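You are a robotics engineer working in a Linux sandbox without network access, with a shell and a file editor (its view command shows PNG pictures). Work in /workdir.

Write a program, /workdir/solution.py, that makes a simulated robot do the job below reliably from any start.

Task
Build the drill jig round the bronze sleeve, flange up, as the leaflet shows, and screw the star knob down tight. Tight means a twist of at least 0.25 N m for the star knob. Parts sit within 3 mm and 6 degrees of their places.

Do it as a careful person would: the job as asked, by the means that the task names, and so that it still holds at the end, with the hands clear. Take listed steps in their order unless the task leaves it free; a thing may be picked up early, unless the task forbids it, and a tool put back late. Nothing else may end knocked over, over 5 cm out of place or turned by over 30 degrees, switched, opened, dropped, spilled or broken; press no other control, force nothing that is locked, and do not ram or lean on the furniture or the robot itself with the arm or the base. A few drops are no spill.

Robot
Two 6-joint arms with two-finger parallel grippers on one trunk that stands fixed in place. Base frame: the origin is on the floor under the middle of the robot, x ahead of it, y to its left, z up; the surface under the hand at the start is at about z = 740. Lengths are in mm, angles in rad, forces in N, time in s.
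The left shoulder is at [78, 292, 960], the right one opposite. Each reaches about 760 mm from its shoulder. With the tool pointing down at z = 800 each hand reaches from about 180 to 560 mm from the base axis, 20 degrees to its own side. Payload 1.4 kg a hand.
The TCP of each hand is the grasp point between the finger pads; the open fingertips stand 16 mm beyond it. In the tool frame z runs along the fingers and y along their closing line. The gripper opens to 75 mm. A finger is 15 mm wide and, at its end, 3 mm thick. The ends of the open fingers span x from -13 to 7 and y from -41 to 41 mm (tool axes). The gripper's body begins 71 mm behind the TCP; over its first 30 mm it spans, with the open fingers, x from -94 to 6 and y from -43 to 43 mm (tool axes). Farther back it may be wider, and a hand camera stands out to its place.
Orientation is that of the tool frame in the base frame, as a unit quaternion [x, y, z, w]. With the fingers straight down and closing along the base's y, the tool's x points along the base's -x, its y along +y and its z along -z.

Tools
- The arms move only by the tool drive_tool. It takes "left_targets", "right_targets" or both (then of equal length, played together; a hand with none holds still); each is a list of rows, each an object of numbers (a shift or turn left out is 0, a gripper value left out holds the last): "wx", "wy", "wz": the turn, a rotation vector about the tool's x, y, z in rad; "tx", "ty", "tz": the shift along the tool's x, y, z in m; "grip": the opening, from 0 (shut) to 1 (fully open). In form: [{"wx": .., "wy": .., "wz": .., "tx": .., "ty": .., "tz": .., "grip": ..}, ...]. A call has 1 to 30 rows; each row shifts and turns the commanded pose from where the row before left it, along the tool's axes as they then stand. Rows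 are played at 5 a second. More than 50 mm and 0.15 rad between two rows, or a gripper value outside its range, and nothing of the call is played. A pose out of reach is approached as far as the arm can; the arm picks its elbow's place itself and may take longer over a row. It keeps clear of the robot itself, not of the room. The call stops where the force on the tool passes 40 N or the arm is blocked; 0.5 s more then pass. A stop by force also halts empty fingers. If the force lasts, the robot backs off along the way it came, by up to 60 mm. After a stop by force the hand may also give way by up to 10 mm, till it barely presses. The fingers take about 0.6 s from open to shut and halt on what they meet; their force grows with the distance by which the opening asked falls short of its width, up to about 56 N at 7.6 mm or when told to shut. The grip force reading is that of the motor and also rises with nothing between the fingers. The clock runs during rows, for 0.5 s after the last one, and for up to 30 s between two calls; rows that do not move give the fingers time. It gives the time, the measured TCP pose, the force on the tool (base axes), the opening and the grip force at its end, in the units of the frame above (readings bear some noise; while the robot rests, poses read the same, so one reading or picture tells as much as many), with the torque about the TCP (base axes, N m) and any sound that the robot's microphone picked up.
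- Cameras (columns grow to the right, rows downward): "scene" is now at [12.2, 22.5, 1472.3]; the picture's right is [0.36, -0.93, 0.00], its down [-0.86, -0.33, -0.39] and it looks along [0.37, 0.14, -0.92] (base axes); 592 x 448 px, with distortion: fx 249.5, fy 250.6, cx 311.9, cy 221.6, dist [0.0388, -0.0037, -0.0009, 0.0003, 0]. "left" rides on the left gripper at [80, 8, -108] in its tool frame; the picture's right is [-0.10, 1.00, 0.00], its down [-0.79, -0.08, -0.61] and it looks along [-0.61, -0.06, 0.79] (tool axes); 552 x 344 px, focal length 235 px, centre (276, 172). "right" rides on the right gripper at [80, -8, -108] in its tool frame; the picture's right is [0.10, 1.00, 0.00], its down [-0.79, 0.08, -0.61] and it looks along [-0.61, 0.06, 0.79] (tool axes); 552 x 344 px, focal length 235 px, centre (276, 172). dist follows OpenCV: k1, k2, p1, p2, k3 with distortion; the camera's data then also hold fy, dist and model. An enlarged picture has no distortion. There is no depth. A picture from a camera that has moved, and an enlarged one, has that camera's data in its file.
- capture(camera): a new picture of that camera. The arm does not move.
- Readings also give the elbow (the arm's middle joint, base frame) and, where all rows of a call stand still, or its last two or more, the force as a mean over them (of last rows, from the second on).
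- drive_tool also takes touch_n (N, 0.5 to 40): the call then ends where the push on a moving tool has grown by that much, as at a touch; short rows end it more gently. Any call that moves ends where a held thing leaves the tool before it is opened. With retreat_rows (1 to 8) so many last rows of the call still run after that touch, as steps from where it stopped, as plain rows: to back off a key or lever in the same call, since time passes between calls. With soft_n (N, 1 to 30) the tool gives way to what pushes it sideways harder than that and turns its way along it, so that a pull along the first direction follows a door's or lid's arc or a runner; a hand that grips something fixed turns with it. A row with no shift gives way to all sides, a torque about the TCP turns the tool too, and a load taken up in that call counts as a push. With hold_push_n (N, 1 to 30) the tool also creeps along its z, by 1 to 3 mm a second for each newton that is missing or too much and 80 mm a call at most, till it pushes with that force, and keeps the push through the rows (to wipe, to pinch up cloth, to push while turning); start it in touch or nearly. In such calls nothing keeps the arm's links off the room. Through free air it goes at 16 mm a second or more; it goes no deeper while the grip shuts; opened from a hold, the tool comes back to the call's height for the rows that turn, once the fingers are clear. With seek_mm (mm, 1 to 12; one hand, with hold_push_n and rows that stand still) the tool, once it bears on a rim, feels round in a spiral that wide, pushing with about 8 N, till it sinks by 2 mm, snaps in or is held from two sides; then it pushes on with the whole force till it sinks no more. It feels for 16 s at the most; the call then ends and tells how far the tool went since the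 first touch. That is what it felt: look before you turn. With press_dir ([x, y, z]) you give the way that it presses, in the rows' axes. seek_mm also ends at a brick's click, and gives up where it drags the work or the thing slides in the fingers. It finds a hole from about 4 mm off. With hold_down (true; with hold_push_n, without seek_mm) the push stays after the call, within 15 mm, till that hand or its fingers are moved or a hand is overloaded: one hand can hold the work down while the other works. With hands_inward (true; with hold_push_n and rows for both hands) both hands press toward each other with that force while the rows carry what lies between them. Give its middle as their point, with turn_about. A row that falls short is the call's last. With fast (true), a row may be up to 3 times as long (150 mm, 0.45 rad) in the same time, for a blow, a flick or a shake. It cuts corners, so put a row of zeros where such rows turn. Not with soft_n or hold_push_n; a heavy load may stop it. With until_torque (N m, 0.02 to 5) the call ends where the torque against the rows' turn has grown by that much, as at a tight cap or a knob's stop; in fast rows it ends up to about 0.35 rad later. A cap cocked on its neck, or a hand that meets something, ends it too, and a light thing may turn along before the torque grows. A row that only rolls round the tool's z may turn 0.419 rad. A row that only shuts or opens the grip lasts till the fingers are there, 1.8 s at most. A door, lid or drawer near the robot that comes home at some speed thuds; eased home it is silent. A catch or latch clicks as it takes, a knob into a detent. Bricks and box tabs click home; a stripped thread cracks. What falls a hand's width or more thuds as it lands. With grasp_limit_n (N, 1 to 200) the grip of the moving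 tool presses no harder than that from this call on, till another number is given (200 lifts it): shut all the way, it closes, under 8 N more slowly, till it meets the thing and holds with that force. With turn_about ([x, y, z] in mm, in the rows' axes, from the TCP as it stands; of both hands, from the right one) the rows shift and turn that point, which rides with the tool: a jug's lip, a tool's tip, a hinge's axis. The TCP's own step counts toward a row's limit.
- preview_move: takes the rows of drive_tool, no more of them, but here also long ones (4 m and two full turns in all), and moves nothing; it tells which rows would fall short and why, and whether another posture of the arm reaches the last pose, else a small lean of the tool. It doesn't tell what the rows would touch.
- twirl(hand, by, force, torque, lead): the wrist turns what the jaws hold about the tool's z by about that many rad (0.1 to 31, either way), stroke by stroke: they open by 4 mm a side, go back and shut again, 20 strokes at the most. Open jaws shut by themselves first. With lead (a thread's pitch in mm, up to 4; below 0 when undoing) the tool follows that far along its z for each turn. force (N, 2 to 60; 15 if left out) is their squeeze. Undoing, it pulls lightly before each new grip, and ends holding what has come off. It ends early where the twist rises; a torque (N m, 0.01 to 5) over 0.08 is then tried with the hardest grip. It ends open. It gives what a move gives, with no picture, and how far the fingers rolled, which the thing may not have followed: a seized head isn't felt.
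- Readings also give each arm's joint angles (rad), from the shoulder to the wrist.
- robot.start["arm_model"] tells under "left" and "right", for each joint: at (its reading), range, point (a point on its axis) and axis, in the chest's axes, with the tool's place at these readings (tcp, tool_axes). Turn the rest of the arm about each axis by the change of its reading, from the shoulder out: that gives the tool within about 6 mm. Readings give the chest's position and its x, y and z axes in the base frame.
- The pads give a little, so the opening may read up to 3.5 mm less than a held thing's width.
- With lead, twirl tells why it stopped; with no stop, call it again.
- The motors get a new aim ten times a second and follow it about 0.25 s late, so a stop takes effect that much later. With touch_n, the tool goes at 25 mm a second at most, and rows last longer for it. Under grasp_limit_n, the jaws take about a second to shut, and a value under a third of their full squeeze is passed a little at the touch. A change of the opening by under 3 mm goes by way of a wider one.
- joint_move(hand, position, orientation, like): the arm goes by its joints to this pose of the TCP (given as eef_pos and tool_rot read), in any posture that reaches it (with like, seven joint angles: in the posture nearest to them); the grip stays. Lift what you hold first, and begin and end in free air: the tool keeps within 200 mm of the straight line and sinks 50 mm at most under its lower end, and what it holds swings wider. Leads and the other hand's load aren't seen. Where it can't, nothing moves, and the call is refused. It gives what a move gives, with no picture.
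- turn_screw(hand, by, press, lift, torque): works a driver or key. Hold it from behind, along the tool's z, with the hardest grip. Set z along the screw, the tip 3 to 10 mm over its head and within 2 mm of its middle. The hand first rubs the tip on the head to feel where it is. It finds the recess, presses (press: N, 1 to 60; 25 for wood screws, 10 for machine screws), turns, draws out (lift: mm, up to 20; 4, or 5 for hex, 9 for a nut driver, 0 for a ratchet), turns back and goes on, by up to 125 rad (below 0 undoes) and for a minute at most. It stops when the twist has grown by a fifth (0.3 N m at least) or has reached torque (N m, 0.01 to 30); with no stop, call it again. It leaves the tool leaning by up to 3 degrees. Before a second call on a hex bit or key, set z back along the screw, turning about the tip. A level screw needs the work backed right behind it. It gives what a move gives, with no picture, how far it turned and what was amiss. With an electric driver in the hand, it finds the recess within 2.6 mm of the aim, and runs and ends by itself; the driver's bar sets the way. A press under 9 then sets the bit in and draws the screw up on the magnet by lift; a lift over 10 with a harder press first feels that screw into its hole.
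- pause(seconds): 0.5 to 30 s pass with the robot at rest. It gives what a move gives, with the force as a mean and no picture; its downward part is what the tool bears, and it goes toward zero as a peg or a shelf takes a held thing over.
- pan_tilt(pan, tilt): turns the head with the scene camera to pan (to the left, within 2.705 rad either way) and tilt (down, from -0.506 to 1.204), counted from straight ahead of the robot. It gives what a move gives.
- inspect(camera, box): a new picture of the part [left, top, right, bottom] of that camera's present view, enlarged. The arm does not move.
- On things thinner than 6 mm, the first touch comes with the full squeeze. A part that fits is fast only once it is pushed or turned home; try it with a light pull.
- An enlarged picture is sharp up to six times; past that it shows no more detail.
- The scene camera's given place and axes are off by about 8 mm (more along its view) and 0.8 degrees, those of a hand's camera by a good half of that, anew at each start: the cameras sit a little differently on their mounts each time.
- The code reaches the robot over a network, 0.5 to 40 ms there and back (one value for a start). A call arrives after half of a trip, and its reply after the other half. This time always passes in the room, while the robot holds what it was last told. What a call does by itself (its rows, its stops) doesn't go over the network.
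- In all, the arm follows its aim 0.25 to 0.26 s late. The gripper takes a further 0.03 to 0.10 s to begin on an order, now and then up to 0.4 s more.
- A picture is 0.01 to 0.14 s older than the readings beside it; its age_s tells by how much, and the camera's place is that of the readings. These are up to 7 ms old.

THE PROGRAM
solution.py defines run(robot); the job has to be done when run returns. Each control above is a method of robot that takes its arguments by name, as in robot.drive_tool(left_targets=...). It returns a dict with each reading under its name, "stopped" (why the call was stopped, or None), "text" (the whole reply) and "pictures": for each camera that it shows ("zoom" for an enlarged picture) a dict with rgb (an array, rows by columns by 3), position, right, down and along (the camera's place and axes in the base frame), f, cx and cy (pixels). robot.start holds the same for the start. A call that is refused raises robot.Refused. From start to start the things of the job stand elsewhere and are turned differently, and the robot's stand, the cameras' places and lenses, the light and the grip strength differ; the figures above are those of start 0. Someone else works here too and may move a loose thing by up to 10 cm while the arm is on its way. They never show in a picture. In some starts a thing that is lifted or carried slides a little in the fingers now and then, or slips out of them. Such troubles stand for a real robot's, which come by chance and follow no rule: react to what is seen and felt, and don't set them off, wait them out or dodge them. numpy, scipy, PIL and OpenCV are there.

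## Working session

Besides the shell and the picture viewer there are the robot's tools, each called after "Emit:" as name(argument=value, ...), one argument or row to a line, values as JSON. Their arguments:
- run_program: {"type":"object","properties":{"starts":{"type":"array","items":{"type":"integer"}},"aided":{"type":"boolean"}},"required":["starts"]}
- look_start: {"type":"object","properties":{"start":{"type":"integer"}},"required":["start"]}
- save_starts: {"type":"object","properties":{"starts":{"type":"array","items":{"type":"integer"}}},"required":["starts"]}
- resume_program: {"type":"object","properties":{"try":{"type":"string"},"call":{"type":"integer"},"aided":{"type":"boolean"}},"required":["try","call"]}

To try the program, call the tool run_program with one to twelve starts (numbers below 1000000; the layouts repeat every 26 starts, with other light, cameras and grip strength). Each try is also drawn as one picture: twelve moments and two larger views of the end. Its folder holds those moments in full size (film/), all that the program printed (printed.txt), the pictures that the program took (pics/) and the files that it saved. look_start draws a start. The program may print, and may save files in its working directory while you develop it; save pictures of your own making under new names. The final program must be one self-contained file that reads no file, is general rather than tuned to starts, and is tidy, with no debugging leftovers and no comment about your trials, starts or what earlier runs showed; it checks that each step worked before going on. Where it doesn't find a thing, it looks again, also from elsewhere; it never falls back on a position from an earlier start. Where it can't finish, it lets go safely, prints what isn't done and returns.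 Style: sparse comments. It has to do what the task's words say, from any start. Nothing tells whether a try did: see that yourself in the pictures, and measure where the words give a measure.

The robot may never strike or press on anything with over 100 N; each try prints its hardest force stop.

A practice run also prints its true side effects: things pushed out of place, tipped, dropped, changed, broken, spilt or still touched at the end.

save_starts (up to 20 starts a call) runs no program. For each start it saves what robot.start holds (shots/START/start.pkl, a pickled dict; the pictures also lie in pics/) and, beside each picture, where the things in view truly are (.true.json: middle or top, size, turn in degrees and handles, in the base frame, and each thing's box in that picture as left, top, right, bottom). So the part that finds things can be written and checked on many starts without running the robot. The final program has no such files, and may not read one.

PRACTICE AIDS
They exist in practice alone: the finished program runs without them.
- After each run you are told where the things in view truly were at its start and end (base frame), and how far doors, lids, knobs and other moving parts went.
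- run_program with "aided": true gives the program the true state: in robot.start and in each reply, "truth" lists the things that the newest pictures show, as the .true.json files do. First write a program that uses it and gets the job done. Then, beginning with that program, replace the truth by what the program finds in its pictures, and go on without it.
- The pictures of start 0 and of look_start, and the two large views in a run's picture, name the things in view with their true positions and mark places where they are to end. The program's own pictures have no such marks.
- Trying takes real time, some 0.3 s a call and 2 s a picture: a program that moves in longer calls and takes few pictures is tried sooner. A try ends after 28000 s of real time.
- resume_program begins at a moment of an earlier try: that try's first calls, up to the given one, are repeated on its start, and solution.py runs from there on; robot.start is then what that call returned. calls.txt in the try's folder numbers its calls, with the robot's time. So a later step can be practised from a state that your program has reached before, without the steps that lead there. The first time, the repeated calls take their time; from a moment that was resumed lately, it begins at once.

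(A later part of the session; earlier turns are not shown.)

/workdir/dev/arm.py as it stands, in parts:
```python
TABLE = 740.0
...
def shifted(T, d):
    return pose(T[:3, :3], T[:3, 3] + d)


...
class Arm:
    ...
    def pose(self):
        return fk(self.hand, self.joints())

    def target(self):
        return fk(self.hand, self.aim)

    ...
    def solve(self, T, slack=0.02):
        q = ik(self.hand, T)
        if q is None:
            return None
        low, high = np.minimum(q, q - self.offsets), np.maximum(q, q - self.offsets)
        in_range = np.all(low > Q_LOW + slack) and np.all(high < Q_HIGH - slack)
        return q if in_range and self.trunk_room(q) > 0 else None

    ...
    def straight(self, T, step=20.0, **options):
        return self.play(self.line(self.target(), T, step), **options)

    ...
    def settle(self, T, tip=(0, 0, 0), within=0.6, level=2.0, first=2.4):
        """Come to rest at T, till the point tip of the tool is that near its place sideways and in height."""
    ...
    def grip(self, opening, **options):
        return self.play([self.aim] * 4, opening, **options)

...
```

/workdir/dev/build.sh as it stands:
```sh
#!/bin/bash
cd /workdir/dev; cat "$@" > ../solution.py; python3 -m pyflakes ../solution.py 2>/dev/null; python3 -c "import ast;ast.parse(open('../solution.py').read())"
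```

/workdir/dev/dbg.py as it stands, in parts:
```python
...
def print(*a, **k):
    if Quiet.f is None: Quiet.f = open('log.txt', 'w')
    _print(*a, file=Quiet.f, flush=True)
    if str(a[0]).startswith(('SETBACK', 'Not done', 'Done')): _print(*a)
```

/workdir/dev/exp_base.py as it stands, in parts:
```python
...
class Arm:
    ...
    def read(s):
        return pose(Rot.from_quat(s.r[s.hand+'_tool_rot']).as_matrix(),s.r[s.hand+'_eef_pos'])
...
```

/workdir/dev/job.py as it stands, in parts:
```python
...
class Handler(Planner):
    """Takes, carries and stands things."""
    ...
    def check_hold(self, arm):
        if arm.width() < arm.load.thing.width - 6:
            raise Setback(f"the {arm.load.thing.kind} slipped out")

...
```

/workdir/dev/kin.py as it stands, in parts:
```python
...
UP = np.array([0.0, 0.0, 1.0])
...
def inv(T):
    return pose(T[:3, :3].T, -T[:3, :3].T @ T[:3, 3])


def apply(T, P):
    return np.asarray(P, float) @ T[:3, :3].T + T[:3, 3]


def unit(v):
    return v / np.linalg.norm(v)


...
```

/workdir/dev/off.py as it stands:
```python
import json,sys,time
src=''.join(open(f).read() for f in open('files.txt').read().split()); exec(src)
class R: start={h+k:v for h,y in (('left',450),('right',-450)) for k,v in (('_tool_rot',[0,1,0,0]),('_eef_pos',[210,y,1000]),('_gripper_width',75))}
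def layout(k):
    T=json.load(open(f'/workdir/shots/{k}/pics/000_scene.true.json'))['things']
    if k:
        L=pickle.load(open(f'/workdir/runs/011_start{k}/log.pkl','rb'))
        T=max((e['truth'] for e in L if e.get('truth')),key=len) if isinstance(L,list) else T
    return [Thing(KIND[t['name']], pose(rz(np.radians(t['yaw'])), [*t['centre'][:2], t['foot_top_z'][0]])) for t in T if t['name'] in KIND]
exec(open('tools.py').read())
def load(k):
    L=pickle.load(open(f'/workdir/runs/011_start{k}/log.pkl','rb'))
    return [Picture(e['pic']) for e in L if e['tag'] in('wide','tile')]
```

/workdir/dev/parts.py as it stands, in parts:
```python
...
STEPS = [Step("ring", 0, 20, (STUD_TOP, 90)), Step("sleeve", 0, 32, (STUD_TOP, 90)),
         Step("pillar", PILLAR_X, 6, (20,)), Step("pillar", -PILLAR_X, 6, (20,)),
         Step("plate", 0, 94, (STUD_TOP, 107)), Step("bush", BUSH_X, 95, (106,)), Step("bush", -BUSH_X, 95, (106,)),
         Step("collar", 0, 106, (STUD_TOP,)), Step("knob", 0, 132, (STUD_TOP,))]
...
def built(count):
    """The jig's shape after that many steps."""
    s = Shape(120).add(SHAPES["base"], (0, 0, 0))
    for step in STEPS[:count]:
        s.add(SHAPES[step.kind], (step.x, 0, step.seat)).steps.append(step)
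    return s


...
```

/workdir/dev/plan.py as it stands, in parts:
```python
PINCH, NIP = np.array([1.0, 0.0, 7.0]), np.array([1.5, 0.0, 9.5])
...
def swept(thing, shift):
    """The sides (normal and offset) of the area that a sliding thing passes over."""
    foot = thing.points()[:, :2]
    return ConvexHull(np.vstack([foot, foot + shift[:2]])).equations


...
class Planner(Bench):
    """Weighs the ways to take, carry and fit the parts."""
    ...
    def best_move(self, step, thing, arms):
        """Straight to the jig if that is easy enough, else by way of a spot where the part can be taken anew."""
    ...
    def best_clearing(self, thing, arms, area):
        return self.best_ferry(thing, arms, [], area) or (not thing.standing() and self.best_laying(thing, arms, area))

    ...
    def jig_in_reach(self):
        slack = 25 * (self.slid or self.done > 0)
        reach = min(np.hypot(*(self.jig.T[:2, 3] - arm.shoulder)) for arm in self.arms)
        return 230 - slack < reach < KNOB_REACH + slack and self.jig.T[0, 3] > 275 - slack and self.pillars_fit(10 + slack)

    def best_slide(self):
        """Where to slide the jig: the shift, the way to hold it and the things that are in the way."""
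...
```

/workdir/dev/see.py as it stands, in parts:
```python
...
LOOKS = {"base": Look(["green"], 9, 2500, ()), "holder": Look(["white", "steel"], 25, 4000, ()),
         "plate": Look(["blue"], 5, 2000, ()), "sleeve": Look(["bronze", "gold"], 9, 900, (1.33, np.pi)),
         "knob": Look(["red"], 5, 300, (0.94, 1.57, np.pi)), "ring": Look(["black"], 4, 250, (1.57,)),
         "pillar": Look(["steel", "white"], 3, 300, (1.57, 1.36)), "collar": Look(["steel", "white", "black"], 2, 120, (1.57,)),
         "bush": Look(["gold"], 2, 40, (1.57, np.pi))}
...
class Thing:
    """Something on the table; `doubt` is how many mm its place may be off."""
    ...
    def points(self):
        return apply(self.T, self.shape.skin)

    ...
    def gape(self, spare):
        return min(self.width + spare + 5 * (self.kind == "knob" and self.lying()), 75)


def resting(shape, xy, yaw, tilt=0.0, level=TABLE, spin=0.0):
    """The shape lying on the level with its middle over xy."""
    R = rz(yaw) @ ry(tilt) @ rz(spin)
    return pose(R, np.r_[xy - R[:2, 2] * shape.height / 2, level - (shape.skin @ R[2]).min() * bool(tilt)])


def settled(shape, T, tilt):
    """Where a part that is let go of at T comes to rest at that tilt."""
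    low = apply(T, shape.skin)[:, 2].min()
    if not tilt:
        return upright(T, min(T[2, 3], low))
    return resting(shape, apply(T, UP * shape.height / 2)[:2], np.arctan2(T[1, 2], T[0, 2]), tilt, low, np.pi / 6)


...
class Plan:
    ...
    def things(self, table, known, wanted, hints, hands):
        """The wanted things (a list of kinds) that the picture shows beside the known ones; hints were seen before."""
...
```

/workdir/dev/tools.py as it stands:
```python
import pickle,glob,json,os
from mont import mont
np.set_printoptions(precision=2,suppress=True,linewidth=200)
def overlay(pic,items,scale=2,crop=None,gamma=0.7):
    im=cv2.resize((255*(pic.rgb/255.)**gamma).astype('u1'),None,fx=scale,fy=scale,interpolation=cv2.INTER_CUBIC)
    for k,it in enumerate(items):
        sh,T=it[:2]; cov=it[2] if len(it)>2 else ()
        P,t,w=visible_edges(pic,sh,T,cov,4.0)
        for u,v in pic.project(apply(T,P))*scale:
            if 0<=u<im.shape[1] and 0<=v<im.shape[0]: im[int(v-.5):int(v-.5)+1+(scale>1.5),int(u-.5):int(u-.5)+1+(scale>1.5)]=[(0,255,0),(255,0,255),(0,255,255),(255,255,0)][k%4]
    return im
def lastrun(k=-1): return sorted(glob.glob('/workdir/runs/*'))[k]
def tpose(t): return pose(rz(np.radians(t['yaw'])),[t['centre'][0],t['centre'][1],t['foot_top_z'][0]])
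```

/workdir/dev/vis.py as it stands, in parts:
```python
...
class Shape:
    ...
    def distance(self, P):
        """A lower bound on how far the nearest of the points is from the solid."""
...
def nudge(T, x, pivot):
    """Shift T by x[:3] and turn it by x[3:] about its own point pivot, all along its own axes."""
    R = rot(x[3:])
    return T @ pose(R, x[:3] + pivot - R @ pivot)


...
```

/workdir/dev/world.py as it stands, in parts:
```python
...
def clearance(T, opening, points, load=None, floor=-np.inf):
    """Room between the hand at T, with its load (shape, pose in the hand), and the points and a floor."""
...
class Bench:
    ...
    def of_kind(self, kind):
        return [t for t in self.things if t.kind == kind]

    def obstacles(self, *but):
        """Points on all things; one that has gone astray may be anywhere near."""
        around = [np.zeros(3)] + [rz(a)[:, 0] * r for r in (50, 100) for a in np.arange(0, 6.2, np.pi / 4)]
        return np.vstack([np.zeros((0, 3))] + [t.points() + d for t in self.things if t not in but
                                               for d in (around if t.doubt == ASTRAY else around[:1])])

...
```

```bash
cd /workdir/dev && sed -i 's/^class R: start/print=_print\nclass R: start/' off.py && cat > plan3.py <<'EOF'
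exec(open('off.py').read())
def make(k):
    j=Planner(R); j.table,th=pickle.load(open(f'lay{k}.pkl','rb')); j.things=[Thing(*a) for a in th]; j.jig=j.of_kind('base')[0]
    for a in j.arms: a.sightings=[1]
    if not j.jig_in_reach():
        s=j.best_slide()
        for t in s[2]:
            m=j.best_clearing(t,j.arms,swept(j.jig,s[0])); t.T=m.spot
        j.jig.T=shifted(j.jig.T,s[0])
    return j
rng=np.random.default_rng(int(sys.argv[1])); kinds=sys.argv[2].split(',')
for k in map(int,sys.argv[3:]):
    j=make(k)
    for step in STEPS:
        t=j.of_kind(step.kind)[0]
        for tilt in LOOKS[step.kind].tilts if step.kind in kinds and step.x>=0 else ():
            if tilt==1.36 or step.kind=='ring': continue
            T0=t.T
            while 1:
                xy=T0[:2,3]+rng.uniform(0,.5)*(j.jig.T[:2,3]-T0[:2,3])+rng.normal(size=2)*35
                t.T=resting(t.shape,xy,rng.uniform(0,6.28),tilt,spin=np.pi/6)
                if t.shape.distance(apply(inv(t.T),j.obstacles(t)))>1 and all(o.shape.distance(apply(inv(o.T),t.points()))>1 for o in j.things if o is not t): break
            out=['%d %s %.2f at %s az %d gap %.0f:'%(k,t.kind,tilt,xy.round(),np.degrees(np.arctan2(t.T[1,2],t.T[0,2])),t.shape.distance(apply(inv(t.T),j.obstacles(t))))]
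            for n in range(6):
                t0=time.time(); m=j.best_move(step,t,j.arms)
                if not m: out.append('IMPOSSIBLE (%.0fs)'%(time.time()-t0)); break
                out.append('%s%d c%.1f%s (%.0fs)'%(m.arm.hand[0],round(np.degrees(m.lean)),m.cost,'' if m.spot is None else ' ->%s t%.2f'%(m.spot[:2,3].round(),np.arccos(min(m.spot[2,2],1))),time.time()-t0))
                if m.spot is None: break
                tl=min((0,)+LOOKS[t.kind].tilts,key=lambda a:abs(a-np.arccos(min(m.spot[2,2],1))))
                t.T=settled(t.shape,m.spot,tl)
            else: out.append('LOOP')
            print(' '.join(out),flush=True); t.T=T0
        j.things.remove(t); j.done+=1; j.jig.shape=built(j.done)
EOF
timeout 560 python3 plan3.py 1 sleeve,pillar,bush,collar,knob 1 2 3 > /tmp/a.txt 2>&1 & timeout 560 python3 plan3.py 2 sleeve,pillar,bush,collar,knob 4 5 6 > /tmp/b.txt 2>&1; wait; cat /tmp/a.txt /tmp/b.txt
```

```text
1 sleeve 1.33 at [449. 342.] az -18 gap 142: l66 c4.6 ->[445. 350.] t0.00 (5s) l10 c0.5 (2s)
1 sleeve 3.14 at [449. 339.] az 147 gap 148: l-130 c5.5 ->[445. 381.] t1.48 (5s) l34 c4.2 ->[445. 375.] t0.00 (4s) l10 c0.5 (1s)
1 pillar 1.57 at [422.  -0.] az -7 gap 16: l-48 c3.7 (1s)
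1 bush 1.57 at [373.  14.] az 99 gap 8: IMPOSSIBLE (2s)
1 bush 3.14 at [534.  13.] az -135 gap 79: l-130 c4.9 ->[498. 162.] t1.62 (5s) l54 c5.9 ->[445. 250.] t0.00 (5s) l-13 c1.2 (1s)
1 collar 1.57 at [283.  48.] az -129 gap 12: IMPOSSIBLE (2s)
1 knob 0.94 at [364.  17.] az -57 gap 33: r10 c4.1 ->[345. -25.] t0.00 (2s) l0 c0.8 (0s)
1 knob 1.57 at [409. -11.] az 53 gap 49: l-34 c5.1 ->[445. 250.] t0.00 (1s) l0 c0.7 (0s)
1 knob 3.14 at [421.  27.] az 68 gap 37: l-130 c4.3 ->[451.  11.] t1.57 (4s) r-34 c4.4 ->[345. -25.] t0.00 (2s) l0 c0.8 (0s)
2 sleeve 1.33 at [296.  82.] az -52 gap 12: r-22 c7.3 ->[395. -50.] t0.00 (6s) r10 c0.5 (1s)
2 sleeve 3.14 at [302. 209.] az -59 gap 126: l-130 c5.9 ->[453. 370.] t1.48 (4s) l30 c4.5 ->[395. -25.] t0.00 (3s) r10 c0.5 (1s)
2 pillar 1.57 at [ 424. -256.] az 102 gap 3: r-48 c5.7 (4s)
2 bush 1.57 at [ 418. -219.] az 27 gap 4: IMPOSSIBLE (1s)
2 bush 3.14 at [ 544. -214.] az -177 gap 27: r-134 c14.5 ->[412. -42.] t1.72 (2s) r58 c8.8 ->[394. -50.] t0.05 (5s) r0 c0.9 (1s)
2 collar 1.57 at [423. -59.] az -170 gap 63: l-38 c6.1 ->[395.   0.] t0.00 (6s) r10 c2.2 (1s)
2 knob 0.94 at [244.  20.] az 106 gap 139: l-22 c4.2 ->[345.   0.] t0.00 (3s) r0 c0.8 (1s)
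2 knob 1.57 at [ 276. -109.] az 83 gap 41: l-34 c4.5 ->[345. -25.] t0.00 (2s) r0 c0.7 (0s)
2 knob 3.14 at [294. -99.] az 142 gap 46: l-130 c3.8 ->[356.   6.] t1.57 (3s) r-42 c4.9 ->[346.  -0.] t0.05 (1s) r0 c0.7 (0s)
3 sleeve 1.33 at [467. 367.] az -87 gap 68: l-34 c4.6 ->[445. 350.] t0.00 (4s) l10 c0.5 (1s)
3 sleeve 3.14 at [485. 393.] az 137 gap 65: l-130 c6.4 ->[478. 345.] t1.48 (3s) l46 c4.4 ->[470. 350.] t0.00 (4s) l10 c0.5 (1s)
3 pillar 1.57 at [408.  28.] az 9 gap 22: l-48 c2.5 (1s)
3 bush 1.57 at [456. -75.] az 45 gap 12: r110 c5.9 ->[ 392. -137.] t1.57 (3s) l-38 c4.9 ->[445. 300.] t0.00 (6s) l0 c0.7 (1s)
3 bush 3.14 at [470.  12.] az -75 gap 14: r-130 c7.6 ->[ 451. -285.] t1.62 (4s) r54 c5.6 ->[395.   0.] t0.00 (6s) l0 c0.7 (1s)
3 collar 1.57 at [536. 270.] az -143 gap 90: l-46 c8.2 ->[470. 276.] t0.10 (2s) l10 c1.4 (1s)
3 knob 0.94 at [299. -12.] az 27 gap 50: l-38 c5.2 ->[445. 275.] t0.00 (2s) l0 c0.8 (0s)
3 knob 1.57 at [304.  30.] az -169 gap 15: l82 c6.4 ->[357. 272.] t1.57 (4s) l54 c5.1 ->[445. 275.] t0.00 (1s) l0 c0.7 (0s)
3 knob 3.14 at [322.  -6.] az -117 gap 54: r-130 c4.6 ->[ 395. -113.] t1.57 (3s) r58 c5.5 ->[370. -25.] t0.05 (2s) l0 c0.8 (0s)
4 sleeve 1.33 at [384. 209.] az 33 gap 11: l54 c5.0 ->[495. 250.] t0.00 (5s) l10 c0.5 (1s)
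4 sleeve 3.14 at [434. 192.] az 19 gap 7: l150 c9.8 ->[512. 170.] t1.60 (5s) l-42 c5.0 ->[470. 250.] t0.00 (4s) l10 c0.5 (1s)
4 pillar 1.57 at [558. -80.] az 53 gap 44: r-70 c5.4 ->[ 519. -138.] t1.57 (5s) l-48 c2.0 (1s)
4 bush 1.57 at [324.  20.] az -132 gap 35: r-38 c5.1 ->[370. -75.] t0.00 (6s) r-13 c1.4 (1s)
4 bush 3.14 at [334.  48.] az 67 gap 21: r-130 c4.7 ->[380. -56.] t1.62 (5s) l-38 c5.2 ->[370. -25.] t0.00 (6s) r-13 c1.5 (2s)
4 collar 1.57 at [ 335. -211.] az -80 gap 32: l-38 c5.3 ->[370. -25.] t0.00 (7s) l10 c1.4 (1s)
4 knob 0.94 at [425. -97.] az -110 gap 106: r-10 c4.1 ->[370. -25.] t0.00 (2s) l0 c0.7 (0s)
4 knob 1.57 at [ 350. -176.] az -41 gap 152: r46 c4.7 ->[370. -25.] t0.00 (1s) l0 c0.8 (0s)
4 knob 3.14 at [ 415. -100.] az 146 gap 146: r-130 c3.7 ->[ 404. -109.] t1.57 (3s) l-34 c4.6 ->[445. 250.] t0.00 (2s) l0 c0.7 (0s)
5 sleeve 1.33 at [506. 372.] az 157 gap 22: l-34 c5.5 ->[520. 400.] t0.00 (3s) l10 c0.5 (1s)
5 sleeve 3.14 at [525. 356.] az 179 gap 42: l-130 c8.1 ->[512. 430.] t1.48 (4s) l-42 c4.9 ->[520. 450.] t0.00 (3s) l10 c0.5 (1s)
5 pillar 1.57 at [541. 114.] az 77 gap 10: l110 c6.8 ->[421. 438.] t1.57 (7s) l-42 c1.6 (1s)
5 bush 1.57 at [497. 189.] az 164 gap 21: l-82 c5.3 ->[430. 481.] t1.57 (3s) l-38 c5.3 ->[420. 475.] t0.00 (4s) l0 c1.7 (1s)
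5 bush 3.14 at [484. 218.] az -9 gap 16: l-130 c8.8 ->[517. 412.] t1.62 (4s) l-42 c7.0 ->[420. 476.] t0.05 (4s) l0 c1.7 (1s)
5 collar 1.57 at [435.  94.] az 70 gap 42: r-38 c6.2 ->[420.   0.] t0.00 (8s) l10 c2.3 (1s)
5 knob 0.94 at [384. 182.] az 7 gap 24: l98 c3.5 ->[420. 113.] t1.57 (7s) r-34 c5.1 ->[395.  50.] t0.00 (1s) l0 c0.7 (0s)
5 knob 1.57 at [364. 175.] az 175 gap 42: l-42 c5.0 ->[445. 124.] t0.05 (1s) l0 c0.7 (0s)
5 knob 3.14 at [368. 228.] az 4 gap 18: l-130 c4.7 ->[439.  64.] t1.57 (2s) l-38 c5.2 ->[445. 125.] t0.00 (1s) l0 c0.7 (0s)
6 sleeve 1.33 at [364. 318.] az -171 gap 1: l-34 c6.0 ->[520. 150.] t0.00 (2s) l10 c0.5 (1s)
6 sleeve 3.14 at [342. 324.] az 158 gap 27: l-130 c7.6 ->[528. 155.] t1.48 (4s) r-22 c4.4 ->[370. -50.] t0.00 (5s) l10 c0.5 (1s)
6 pillar 1.57 at [522.  61.] az -32 gap 10: l-48 c4.9 (1s)
6 bush 1.57 at [441. 147.] az 164 gap 4: l-98 c6.2 ->[378.  42.] t1.57 (3s) l-38 c5.2 ->[370.  50.] t0.00 (4s) l-13 c1.5 (1s)
6 bush 3.14 at [384. 109.] az -74 gap 20: r-130 c4.8 ->[380. -56.] t1.62 (4s) l-38 c5.3 ->[370.  50.] t0.00 (4s) l-13 c1.5 (1s)
6 collar 1.57 at [388. 151.] az 160 gap 16: l66 c10.8 ->[443. 101.] t0.20 (5s) l10 c1.7 (1s)
6 knob 0.94 at [418. 365.] az -74 gap 4: l-62 c4.7 ->[429. 455.] t0.94 (5s) l-10 c3.8 ->[420. 450.] t0.00 (1s) l0 c0.7 (0s)
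6 knob 1.57 at [333. 411.] az -42 gap 103: l98 c3.4 ->[392. 437.] t1.57 (4s) l58 c5.1 ->[419. 450.] t0.05 (1s) l0 c0.7 (0s)
6 knob 3.14 at [430. 387.] az -162 gap 21: l146 c5.1 ->[411. 484.] t1.57 (3s) l54 c5.3 ->[420. 475.] t0.00 (1s) l0 c0.7 (0s)
```

```bash
cd /workdir/dev && cat > hook.py <<'EOF'


_lift = Handler.lift
def lift(self, arm, thing, way):
    if not hasattr(self, 'rng'):
        self.rng = np.random.default_rng(int(abs(self.robot.start['left_eef_pos'][0]) * 10 + abs(self.robot.start['right_eef_pos'][1]) * 1000))
        self.drops = list(self.rng.permutation(['sleeve', 'pillar', 'bush', 'collar', 'knob'])[:NDROPS])
        print('Done: will drop', self.drops)
    _lift(self, arm, thing, way)
    if thing.kind in self.drops:
        self.drops.remove(thing.kind)
        T = arm.pose()
        d = unit((self.jig.T[:3, 3] - T[:3, 3]) * [1, 1, 0]) * (45 if thing.kind == 'pillar' else 10)
        for a in self.rng.permutation([0.7, -0.6]).tolist() + [0.4, -0.4, 0]:
            U = shifted(nudge(T, np.array([0, 0, 0, 0, a, 0.]), PINCH), d + UP * (8 if thing.kind == 'pillar' else -10))
            if arm.solve(U) is not None and clearance(U, 75, self.obstacles(), floor=TABLE) > 8:
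                arm.straight(U, 8); break
        arm.settle(arm.target(), PINCH, 3, 4, first=1.0)
        load, arm.load = arm.load, None
        arm.grip(thing.gape(30)); arm.straight(shifted(arm.target(), 50 * UP), force=np.zeros(3)); arm.grip(0)
        arm.load = load
        self.check_hold(arm)
Handler.lift = lift
NDROPS = 3
EOF
./build.sh $(cat files.txt) hook.py
```

```text
(no output)
```

Emit:
run_program(
  starts=[27,28,29,30,31,32,33,34,35,36,37,38],
  aided=true,
)

```text
start 27: the program ran to its end; ended at 3268 s after 2228 calls; force stops 0; side effects: none; picture: runs/027_start27/film.png
truly, at the start (base frame, mm): jig base middle [337.0, 122.0, 814.0], turned -179.0 degrees; rest ring middle [448.0, 223.0, 746.0], turned 97.0 degrees; bronze sleeve middle [461.0, 396.0, 771.0], turned -18.0 degrees; guide pillar middle [500.0, -147.0, 796.0], turned -90.0 degrees; drill bush middle [309.0, -113.0, 752.0], turned 124.0 degrees; guide pillar middle [500.0, -203.0, 796.0], turned -90.0 degrees; drill bush middle [551.0, -77.0, 752.0], turned -136.0 degrees; bush plate middle [535.0, 64.0, 746.0], turned -81.0 degrees; clamping collar middle [354.0, 11.0, 753.0], turned 117.0 degrees; star knob middle [441.0, -60.0, 753.0], turned 171.0 degrees; pillar holder middle [500.0, -231.0, 750.0], turned -90.0 degrees
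truly, at the end (base frame, mm): jig base middle [337.0, 122.0, 814.0], turned -179.0 degrees; rest ring middle [448.0, 223.0, 746.0], turned 97.0 degrees; bronze sleeve middle [461.0, 396.0, 771.0], turned -18.0 degrees; guide pillar middle [500.0, -147.0, 796.0], turned -90.0 degrees; drill bush middle [309.0, -113.0, 752.0], turned 124.0 degrees; guide pillar middle [500.0, -203.0, 796.0], turned -90.0 degrees; drill bush middle [551.0, -77.0, 752.0], turned -136.0 degrees; bush plate middle [535.0, 64.0, 746.0], turned -81.0 degrees; clamping collar middle [354.0, 11.0, 753.0], turned 117.0 degrees; star knob middle [441.0, -60.0, 753.0], turned 171.0 degrees
SETBACK the base is nowhere to be seen 174.5
SETBACK the base is nowhere to be seen 331.9
SETBACK the base is nowhere to be seen 498.7
SETBACK the base is nowhere to be seen 676.9
SETBACK the base is nowhere to be seen 849.3
SETBACK the base is nowhere to be seen 1010.6
SETBACK the base is nowhere to be seen 1165.1
SETBACK the base is nowhere to be seen 1316.7
SETBACK the base is nowhere to be seen 1476.6
SETBACK the base is nowhere to be seen 1623.5
SETBACK the base is nowhere to be seen 1773.7
SETBACK the base is nowhere to be seen 1911.5
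SETBACK the base is nowhere to be seen 2073.3
SETBACK the base is nowhere to be seen 2226.6
SETBACK the base is nowhere to be seen 2381.1
SETBACK the base is nowhere to be seen 2521.7
SETBACK the base is nowhere to be seen 2677.0
SETBACK the base is nowhere to be seen 2825.7
SETBACK the base is nowhere to be seen 2972.0
SETBACK the base is nowhere to be seen 3115.9
SETBACK the base is nowhere to be seen 3262.5
Not done (the base is nowhere to be seen): ring, sleeve, pillar, pillar, plate, bush, bush, collar, knob

start 28: the program ran to its end; ended at 2920 s after 2280 calls; force stops 0; side effects: none; picture: runs/027_start28/film.png
truly, at the start (base frame, mm): jig base middle [352.0, -245.0, 814.0], turned -114.0 degrees; rest ring middle [529.0, 453.0, 746.0], turned 98.0 degrees; bronze sleeve middle [294.0, 238.0, 771.0], turned 139.0 degrees; guide pillar middle [491.0, -157.0, 796.0], turned -89.0 degrees; drill bush middle [550.0, -211.0, 752.0], turned 11.0 degrees; guide pillar middle [492.0, -213.0, 796.0], turned -89.0 degrees; drill bush middle [546.0, -34.0, 752.0], turned 100.0 degrees; bush plate middle [503.0, 179.0, 746.0], turned 111.0 degrees; clamping collar middle [502.0, 65.0, 753.0], turned 95.0 degrees; star knob middle [283.0, 3.0, 753.0], turned 25.0 degrees; pillar holder middle [492.0, -241.0, 750.0], turned -89.0 degrees
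truly, at the end (base frame, mm): jig base middle [352.0, -245.0, 814.0], turned -114.0 degrees; rest ring middle [352.0, -245.0, 766.0], turned -76.0 degrees; bronze sleeve middle [352.0, -245.0, 803.0], turned 72.0 degrees; guide pillar middle [426.0, -235.0, 751.0], turned -31.0 degrees; drill bush middle [550.0, -211.0, 752.0], turned 11.0 degrees; guide pillar middle [374.0, -194.0, 796.0], turned -68.0 degrees; drill bush middle [546.0, -34.0, 752.0], turned 100.0 degrees; bush plate middle [538.0, 131.0, 746.0], turned 110.0 degrees; clamping collar middle [502.0, 65.0, 753.0], turned 95.0 degrees; star knob middle [283.0, 3.0, 753.0], turned 25.0 degrees; pillar holder middle [492.0, -241.0, 750.0], turned -89.0 degrees
Done: will drop [np.str_('collar'), np.str_('pillar'), np.str_('knob')]
SETBACK the pillar slipped out 506.4
SETBACK there is no way to move the pillar 627.3
SETBACK the pillar is nowhere to be seen 748.4
SETBACK the pillar is nowhere to be seen 883.3
SETBACK the pillar is nowhere to be seen 1014.1
SETBACK the pillar is nowhere to be seen 1138.4
SETBACK the pillar is nowhere to be seen 1271.6
SETBACK the pillar is nowhere to be seen 1388.2
SETBACK the pillar is nowhere to be seen 1509.3
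SETBACK the pillar is nowhere to be seen 1624.0
SETBACK the pillar is nowhere to be seen 1747.0
SETBACK the pillar is nowhere to be seen 1864.2
SETBACK the pillar is nowhere to be seen 1979.0
SETBACK the pillar is nowhere to be seen 2094.7
SETBACK the pillar is nowhere to be seen 2206.9
SETBACK the pillar is nowhere to be seen 2320.0
SETBACK the pillar is nowhere to be seen 2443.1
SETBACK the pillar is nowhere to be seen 2563.1
SETBACK the pillar is nowhere to be seen 2683.3
SETBACK the pillar is nowhere to be seen 2798.4
SETBACK the pillar is nowhere to be seen 2913.7
Not done (the pillar is nowhere to be seen): pillar, plate, bush, bush, collar, knob

start 29: the program ran to its end; ended at 8001 s after 4143 calls; force stops 1, the hardest at 40 N; side effects: jig pillar is still touched; picture: runs/027_start29/film.png
truly, at the start (base frame, mm): jig base middle [437.0, 110.0, 814.0], turned -175.0 degrees; rest ring middle [284.0, 372.0, 746.0], turned 130.0 degrees; bronze sleeve middle [509.0, 446.0, 771.0], turned -134.0 degrees; guide pillar middle [494.0, -25.0, 796.0], turned -86.0 degrees; drill bush middle [594.0, 103.0, 752.0], turned -163.0 degrees; guide pillar middle [498.0, -81.0, 796.0], turned -86.0 degrees; drill bush middle [428.0, -10.0, 752.0], turned -56.0 degrees; bush plate middle [393.0, 528.0, 746.0], turned -79.0 degrees; clamping collar middle [510.0, 228.0, 753.0], turned -126.0 degrees; star knob middle [307.0, -33.0, 753.0], turned -55.0 degrees; pillar holder middle [500.0, -109.0, 750.0], turned -86.0 degrees
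truly, at the end (base frame, mm): jig base middle [368.0, 113.0, 814.0], turned -174.0 degrees; rest ring middle [368.0, 113.0, 766.0], turned 32.0 degrees; bronze sleeve middle [367.0, 113.0, 803.0], turned -156.0 degrees; guide pillar middle [428.0, 143.0, 770.0], turned -30.0 degrees; drill bush middle [594.0, 103.0, 752.0], turned -163.0 degrees; guide pillar middle [241.0, 458.0, 895.0], turned 128.0 degrees; drill bush middle [428.0, -10.0, 752.0], turned -56.0 degrees; bush plate middle [393.0, 528.0, 746.0], turned -79.0 degrees; clamping collar middle [510.0, 228.0, 753.0], turned -126.0 degrees; star knob middle [307.0, -33.0, 753.0], turned -55.0 degrees
Done: will drop [np.str_('collar'), np.str_('sleeve'), np.str_('knob')]
SETBACK the sleeve slipped out 292.5
SETBACK the pillar is not seen in its place 735.3
SETBACK the base is not where it was 772.2
SETBACK the base is not where it was 811.9
SETBACK the pillar is not where it was 868.9
SETBACK the pillar does not go in 1338.5
SETBACK the pillar does not go in 3664.8
SETBACK the pillar sticks 3966.0
SETBACK the pillar sticks 4259.6
SETBACK the pillar sticks 4557.0
SETBACK the pillar sticks 4851.2
SETBACK the pillar does not go in 5152.2
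SETBACK the pillar does not go in 5450.0
SETBACK the pillar sticks 5743.1
SETBACK the pillar does not go in 6041.4
SETBACK the pillar does not go in 6339.2
SETBACK the pillar sticks 6632.3
SETBACK the pillar does not go in 6930.9
SETBACK the pillar does not go in 7228.1
SETBACK the pillar does not go in 7526.9
SETBACK the pillar does not go in 7829.2
Not done (the pillar does not go in): pillar, pillar, plate, bush, bush, collar, knob
SETBACK the pillar sticks 7994.1

start 30: the program ran to its end; ended at 2109 s after 890 calls; force stops 0; side effects: none; picture: runs/027_start30/film.png
truly, at the start (base frame, mm): jig base middle [584.0, 14.0, 814.0], turned 173.0 degrees; rest ring middle [414.0, -17.0, 746.0], turned 35.0 degrees; bronze sleeve middle [415.0, 251.0, 771.0], turned 107.0 degrees; guide pillar middle [623.0, -144.0, 796.0], turned -96.0 degrees; drill bush middle [463.0, -413.0, 752.0], turned 85.0 degrees; guide pillar middle [618.0, -200.0, 796.0], turned -96.0 degrees; drill bush middle [357.0, -19.0, 752.0], turned 56.0 degrees; bush plate middle [476.0, 152.0, 746.0], turned 17.0 degrees; clamping collar middle [328.0, -288.0, 753.0], turned -1.0 degrees; star knob middle [413.0, -217.0, 753.0], turned -4.0 degrees; pillar holder middle [615.0, -228.0, 750.0], turned -96.0 degrees
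truly, at the end (base frame, mm): jig base middle [369.0, 138.0, 814.0], turned 172.0 degrees; rest ring middle [369.0, 137.0, 766.0], turned -78.0 degrees; bronze sleeve middle [369.0, 138.0, 803.0], turned 84.0 degrees; drill bush middle [346.0, 140.0, 847.0], turned 111.0 degrees; guide pillar middle [314.0, 145.0, 796.0], turned -23.0 degrees; drill bush middle [391.0, 134.0, 847.0], turned 154.0 degrees; bush plate middle [369.0, 137.0, 840.0], turned -8.0 degrees; clamping collar middle [369.0, 138.0, 859.0], turned 5.0 degrees; star knob middle [369.0, 138.0, 885.0], turned -5.0 degrees
Done: will drop [np.str_('pillar'), np.str_('knob'), np.str_('bush')]
SETBACK the pillar slipped out 542.1
SETBACK the bush slipped out 957.4
SETBACK the knob slipped out 1444.6

start 31: the program ran to its end; ended at 1835 s after 818 calls; force stops 0; side effects: none; picture: runs/027_start31/film.png
truly, at the start (base frame, mm): jig base middle [648.0, 210.0, 814.0], turned 129.0 degrees; rest ring middle [574.0, 529.0, 746.0], turned -90.0 degrees; bronze sleeve middle [495.0, 245.0, 771.0], turned 41.0 degrees; guide pillar middle [551.0, 39.0, 796.0], turned -104.0 degrees; drill bush middle [460.0, 154.0, 752.0], turned -34.0 degrees; guide pillar middle [537.0, -15.0, 796.0], turned -104.0 degrees; drill bush middle [519.0, 158.0, 752.0], turned 18.0 degrees; bush plate middle [388.0, 520.0, 746.0], turned -105.0 degrees; clamping collar middle [428.0, 32.0, 753.0], turned 72.0 degrees; star knob middle [389.0, 187.0, 753.0], turned 0.0 degrees
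truly, at the end (base frame, mm): jig base middle [418.0, 323.0, 814.0], turned 129.0 degrees; rest ring middle [419.0, 323.0, 766.0], turned 160.0 degrees; bronze sleeve middle [419.0, 323.0, 803.0], turned -38.0 degrees; guide pillar middle [383.0, 367.0, 796.0], turned -125.0 degrees; drill bush middle [404.0, 341.0, 847.0], turned 82.0 degrees; guide pillar middle [454.0, 280.0, 796.0], turned 25.0 degrees; drill bush middle [432.0, 306.0, 847.0], turned 73.0 degrees; bush plate middle [418.0, 323.0, 840.0], turned 129.0 degrees; clamping collar middle [418.0, 323.0, 859.0], turned 55.0 degrees; star knob middle [418.0, 323.0, 885.0], turned 28.0 degrees
Done: will drop [np.str_('sleeve'), np.str_('collar'), np.str_('knob')]
SETBACK the sleeve slipped out 113.8
SETBACK the collar slipped out 1053.7
SETBACK the knob slipped out 1206.5

start 32: the program ran to its end; ended at 1959 s after 859 calls; force stops 0; side effects: none; picture: runs/027_start32/film.png
truly, at the start (base frame, mm): jig base middle [551.0, 250.0, 814.0], turned -127.0 degrees; rest ring middle [427.0, 71.0, 746.0], turned -67.0 degrees; bronze sleeve middle [359.0, 362.0, 771.0], turned 129.0 degrees; guide pillar middle [609.0, 47.0, 796.0], turned -81.0 degrees; drill bush middle [467.0, 15.0, 752.0], turned 143.0 degrees; guide pillar middle [617.0, -9.0, 796.0], turned -81.0 degrees; drill bush middle [349.0, 146.0, 752.0], turned -55.0 degrees; bush plate middle [521.0, 504.0, 746.0], turned 120.0 degrees; clamping collar middle [415.0, 146.0, 753.0], turned 30.0 degrees; star knob middle [422.0, 232.0, 753.0], turned 166.0 degrees
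truly, at the end (base frame, mm): jig base middle [425.0, 269.0, 814.0], turned -130.0 degrees; rest ring middle [425.0, 268.0, 766.0], turned -47.0 degrees; bronze sleeve middle [425.0, 268.0, 803.0], turned 105.0 degrees; guide pillar middle [461.0, 311.0, 796.0], turned 28.0 degrees; drill bush middle [439.0, 286.0, 847.0], turned 118.0 degrees; guide pillar middle [389.0, 226.0, 796.0], turned -39.0 degrees; drill bush middle [410.0, 251.0, 847.0], turned 141.0 degrees; bush plate middle [425.0, 269.0, 840.0], turned -131.0 degrees; clamping collar middle [425.0, 269.0, 859.0], turned 142.0 degrees; star knob middle [425.0, 269.0, 885.0], turned -174.0 degrees
Done: will drop [np.str_('bush'), np.str_('knob'), np.str_('pillar')]
SETBACK the knob slipped out 122.3
SETBACK the pillar slipped out 507.6
SETBACK the bush slipped out 934.5
SETBACK the collar sticks 1301.0

start 33: the program ran to its end; ended at 2430 s after 1064 calls; force stops 0; side effects: none; picture: runs/027_start33/film.png
truly, at the start (base frame, mm): jig base middle [464.0, 93.0, 814.0], turned 81.0 degrees; rest ring middle [539.0, -55.0, 746.0], turned 149.0 degrees; bronze sleeve middle [428.0, 250.0, 771.0], turned -129.0 degrees; guide pillar middle [569.0, -139.0, 796.0], turned -115.0 degrees; drill bush middle [615.0, -43.0, 752.0], turned -28.0 degrees; guide pillar middle [545.0, -190.0, 796.0], turned -115.0 degrees; drill bush middle [350.0, -222.0, 752.0], turned 95.0 degrees; bush plate middle [467.0, 401.0, 746.0], turned -103.0 degrees; clamping collar middle [388.0, -95.0, 753.0], turned 117.0 degrees; star knob middle [409.0, -249.0, 753.0], turned -159.0 degrees; pillar holder middle [533.0, -215.0, 750.0], turned -115.0 degrees
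truly, at the end (base frame, mm): jig base middle [394.0, 123.0, 814.0], turned 81.0 degrees; rest ring middle [394.0, 124.0, 766.0], turned -55.0 degrees; bronze sleeve middle [394.0, 124.0, 803.0], turned -123.0 degrees; guide pillar middle [402.0, 179.0, 796.0], turned -39.0 degrees; drill bush middle [390.0, 101.0, 847.0], turned 47.0 degrees; guide pillar middle [385.0, 68.0, 796.0], turned -68.0 degrees; drill bush middle [397.0, 146.0, 847.0], turned 38.0 degrees; bush plate middle [394.0, 124.0, 840.0], turned 81.0 degrees; clamping collar middle [394.0, 124.0, 859.0], turned 77.0 degrees; star knob middle [394.0, 123.0, 885.0], turned 174.0 degrees
Done: will drop [np.str_('knob'), np.str_('pillar'), np.str_('collar')]
SETBACK the pillar slipped out 472.3
SETBACK the bush does not go in 1488.3
SETBACK the collar slipped out 1694.8
SETBACK the knob slipped out 1838.8

start 34: the program ran to its end; ended at 2211 s after 922 calls; force stops 0; side effects: none; picture: runs/027_start34/film.png
truly, at the start (base frame, mm): jig base middle [370.0, 143.0, 814.0], turned 47.0 degrees; rest ring middle [357.0, 471.0, 746.0], turned 129.0 degrees; bronze sleeve middle [376.0, 317.0, 771.0], turned 72.0 degrees; guide pillar middle [529.0, -36.0, 796.0], turned -80.0 degrees; drill bush middle [429.0, -49.0, 752.0], turned 93.0 degrees; guide pillar middle [538.0, -92.0, 796.0], turned -80.0 degrees; drill bush middle [323.0, -163.0, 752.0], turned 44.0 degrees; bush plate middle [620.0, 284.0, 746.0], turned -24.0 degrees; clamping collar middle [581.0, 45.0, 753.0], turned 142.0 degrees; star knob middle [643.0, -66.0, 753.0], turned -151.0 degrees; pillar holder middle [543.0, -119.0, 750.0], turned -80.0 degrees
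truly, at the end (base frame, mm): jig base middle [369.0, 143.0, 814.0], turned 47.0 degrees; rest ring middle [369.0, 142.0, 766.0], turned 25.0 degrees; bronze sleeve middle [369.0, 143.0, 803.0], turned 44.0 degrees; guide pillar middle [330.0, 103.0, 796.0], turned 106.0 degrees; drill bush middle [353.0, 127.0, 847.0], turned 152.0 degrees; guide pillar middle [408.0, 184.0, 796.0], turned -150.0 degrees; drill bush middle [384.0, 160.0, 847.0], turned 15.0 degrees; bush plate middle [369.0, 143.0, 840.0], turned 46.0 degrees; clamping collar middle [369.0, 143.0, 859.0], turned -131.0 degrees; star knob middle [369.0, 143.0, 885.0], turned -12.0 degrees
Done: will drop [np.str_('bush'), np.str_('collar'), np.str_('pillar')]
SETBACK the pillar slipped out 356.5
SETBACK the pillar is not where it was 496.6
SETBACK the plate slipped out 817.5
SETBACK the bush slipped out 1000.2
SETBACK the collar is not where it was 1342.1
SETBACK the collar slipped out 1427.6

start 35: the program ran to its end; ended at 2360 s after 1045 calls; force stops 0; side effects: none; picture: runs/027_start35/film.png
truly, at the start (base frame, mm): jig base middle [377.0, 101.0, 814.0], turned 134.0 degrees; rest ring middle [430.0, 262.0, 746.0], turned 158.0 degrees; bronze sleeve middle [519.0, 24.0, 771.0], turned -20.0 degrees; guide pillar middle [522.0, -112.0, 796.0], turned -88.0 degrees; drill bush middle [396.0, -138.0, 752.0], turned 100.0 degrees; guide pillar middle [524.0, -168.0, 796.0], turned -88.0 degrees; drill bush middle [738.0, -299.0, 752.0], turned -172.0 degrees; bush plate middle [584.0, 298.0, 746.0], turned 173.0 degrees; clamping collar middle [424.0, -203.0, 753.0], turned -35.0 degrees; star knob middle [418.0, -305.0, 753.0], turned 133.0 degrees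; pillar holder middle [525.0, -196.0, 750.0], turned -88.0 degrees
truly, at the end (base frame, mm): jig base middle [377.0, 101.0, 814.0], turned 134.0 degrees; rest ring middle [376.0, 101.0, 766.0], turned 67.0 degrees; bronze sleeve middle [377.0, 101.0, 803.0], turned 14.0 degrees; guide pillar middle [416.0, 60.0, 796.0], turned 15.0 degrees; drill bush middle [360.0, 117.0, 847.0], turned -123.0 degrees; guide pillar middle [338.0, 141.0, 796.0], turned -107.0 degrees; drill bush middle [392.0, 84.0, 847.0], turned -71.0 degrees; bush plate middle [376.0, 101.0, 840.0], turned 134.0 degrees; clamping collar middle [377.0, 100.0, 859.0], turned 56.0 degrees; star knob middle [377.0, 101.0, 885.0], turned -73.0 degrees
Done: will drop [np.str_('collar'), np.str_('sleeve'), np.str_('knob')]
SETBACK the sleeve slipped out 257.8
SETBACK the plate is not where it was 782.0
SETBACK the base is not where it was 862.7
SETBACK the base is not where it was 1001.4
SETBACK the base is not where it was 1145.6
SETBACK the collar slipped out 1589.3
SETBACK the knob slipped out 1736.2

start 36: the program ran to its end; ended at 2239 s after 923 calls; force stops 0; side effects: none; picture: runs/027_start36/film.png
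truly, at the start (base frame, mm): jig base middle [487.0, 265.0, 814.0], turned -11.0 degrees; rest ring middle [515.0, 391.0, 746.0], turned 15.0 degrees; bronze sleeve middle [266.0, 165.0, 771.0], turned 116.0 degrees; guide pillar middle [463.0, -87.0, 796.0], turned -89.0 degrees; drill bush middle [557.0, -290.0, 752.0], turned -56.0 degrees; guide pillar middle [464.0, -143.0, 796.0], turned -89.0 degrees; drill bush middle [354.0, -186.0, 752.0], turned 136.0 degrees; bush plate middle [498.0, 82.0, 746.0], turned -159.0 degrees; clamping collar middle [342.0, -79.0, 753.0], turned 169.0 degrees; star knob middle [615.0, -196.0, 753.0], turned -131.0 degrees; pillar holder middle [464.0, -171.0, 750.0], turned -89.0 degrees; leaflet middle [705.0, 110.0, 873.0], turned -91.0 degrees
truly, at the end (base frame, mm): jig base middle [397.0, 236.0, 814.0], turned -8.0 degrees; rest ring middle [397.0, 236.0, 766.0], turned 37.0 degrees; bronze sleeve middle [396.0, 236.0, 803.0], turned 155.0 degrees; guide pillar middle [341.0, 244.0, 796.0], turned -34.0 degrees; drill bush middle [374.0, 239.0, 847.0], turned -51.0 degrees; guide pillar middle [452.0, 228.0, 796.0], turned -143.0 degrees; drill bush middle [419.0, 233.0, 847.0], turned -115.0 degrees; bush plate middle [396.0, 236.0, 840.0], turned 172.0 degrees; clamping collar middle [396.0, 236.0, 859.0], turned -139.0 degrees; star knob middle [397.0, 236.0, 885.0], turned 12.0 degrees
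Done: will drop [np.str_('sleeve'), np.str_('knob'), np.str_('bush')]
SETBACK the sleeve slipped out 291.7
SETBACK the bush slipped out 888.4
SETBACK the knob slipped out 1431.2

start 37: the program ran to its end; ended at 5549 s after 1251 calls; force stops 0; side effects: none; picture: runs/027_start37/film.png
truly, at the start (base frame, mm): jig base middle [461.0, 186.0, 814.0], turned -35.0 degrees; rest ring middle [332.0, 323.0, 746.0], turned 63.0 degrees; bronze sleeve middle [363.0, 551.0, 771.0], turned -127.0 degrees; guide pillar middle [612.0, 165.0, 796.0], turned -83.0 degrees; drill bush middle [335.0, 51.0, 752.0], turned -117.0 degrees; guide pillar middle [619.0, 109.0, 796.0], turned -83.0 degrees; drill bush middle [538.0, -18.0, 752.0], turned -75.0 degrees; bush plate middle [580.0, 507.0, 746.0], turned 94.0 degrees; clamping collar middle [478.0, 340.0, 753.0], turned 165.0 degrees; star knob middle [422.0, -27.0, 753.0], turned 168.0 degrees
truly, at the end (base frame, mm): jig base middle [383.0, 162.0, 814.0], turned -35.0 degrees; rest ring middle [384.0, 162.0, 766.0], turned -2.0 degrees; bronze sleeve middle [383.0, 162.0, 803.0], turned 153.0 degrees; guide pillar middle [429.0, 130.0, 796.0], turned 175.0 degrees; drill bush middle [344.0, 53.0, 749.0], turned -134.0 degrees; guide pillar middle [337.0, 194.0, 796.0], turned -80.0 degrees; drill bush middle [364.0, 175.0, 847.0], turned -80.0 degrees; bush plate middle [382.0, 162.0, 840.0], turned -35.0 degrees; clamping collar middle [478.0, 340.0, 753.0], turned 165.0 degrees; star knob middle [422.0, -27.0, 753.0], turned 168.0 degrees
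Done: will drop [np.str_('bush'), np.str_('sleeve'), np.str_('pillar')]
SETBACK the sleeve slipped out 279.8
SETBACK the pillar slipped out 522.2
SETBACK the bush slipped out 1137.0
SETBACK the bush does not go in 1419.2
Not done (the bush does not go in): bush, collar, knob

start 38: the program ran to its end; ended at 2126 s after 933 calls; force stops 0; side effects: none; picture: runs/027_start38/film.png
truly, at the start (base frame, mm): jig base middle [400.0, 137.0, 814.0], turned -100.0 degrees; rest ring middle [375.0, 294.0, 746.0], turned 46.0 degrees; bronze sleeve middle [464.0, 295.0, 771.0], turned -106.0 degrees; guide pillar middle [546.0, -63.0, 796.0], turned -78.0 degrees; drill bush middle [352.0, -6.0, 752.0], turned 42.0 degrees; guide pillar middle [558.0, -118.0, 796.0], turned -78.0 degrees; drill bush middle [391.0, -36.0, 752.0], turned -122.0 degrees; bush plate middle [576.0, 241.0, 746.0], turned 64.0 degrees; clamping collar middle [610.0, 101.0, 753.0], turned -108.0 degrees; star knob middle [675.0, -148.0, 753.0], turned 87.0 degrees; pillar holder middle [564.0, -145.0, 750.0], turned -78.0 degrees
truly, at the end (base frame, mm): jig base middle [400.0, 137.0, 814.0], turned -100.0 degrees; rest ring middle [400.0, 136.0, 766.0], turned -159.0 degrees; bronze sleeve middle [400.0, 137.0, 803.0], turned 30.0 degrees; guide pillar middle [410.0, 192.0, 796.0], turned -99.0 degrees; drill bush middle [396.0, 115.0, 847.0], turned 48.0 degrees; guide pillar middle [390.0, 82.0, 796.0], turned -39.0 degrees; drill bush middle [404.0, 159.0, 847.0], turned 78.0 degrees; bush plate middle [400.0, 137.0, 840.0], turned -101.0 degrees; clamping collar middle [401.0, 137.0, 859.0], turned -162.0 degrees; star knob middle [400.0, 137.0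, 885.0], turned 53.0 degrees
Done: will drop [np.str_('knob'), np.str_('sleeve'), np.str_('collar')]
SETBACK the sleeve slipped out 227.2
SETBACK the base is not where it was 847.5
SETBACK the collar slipped out 1247.4
SETBACK the knob slipped out 1478.4
```

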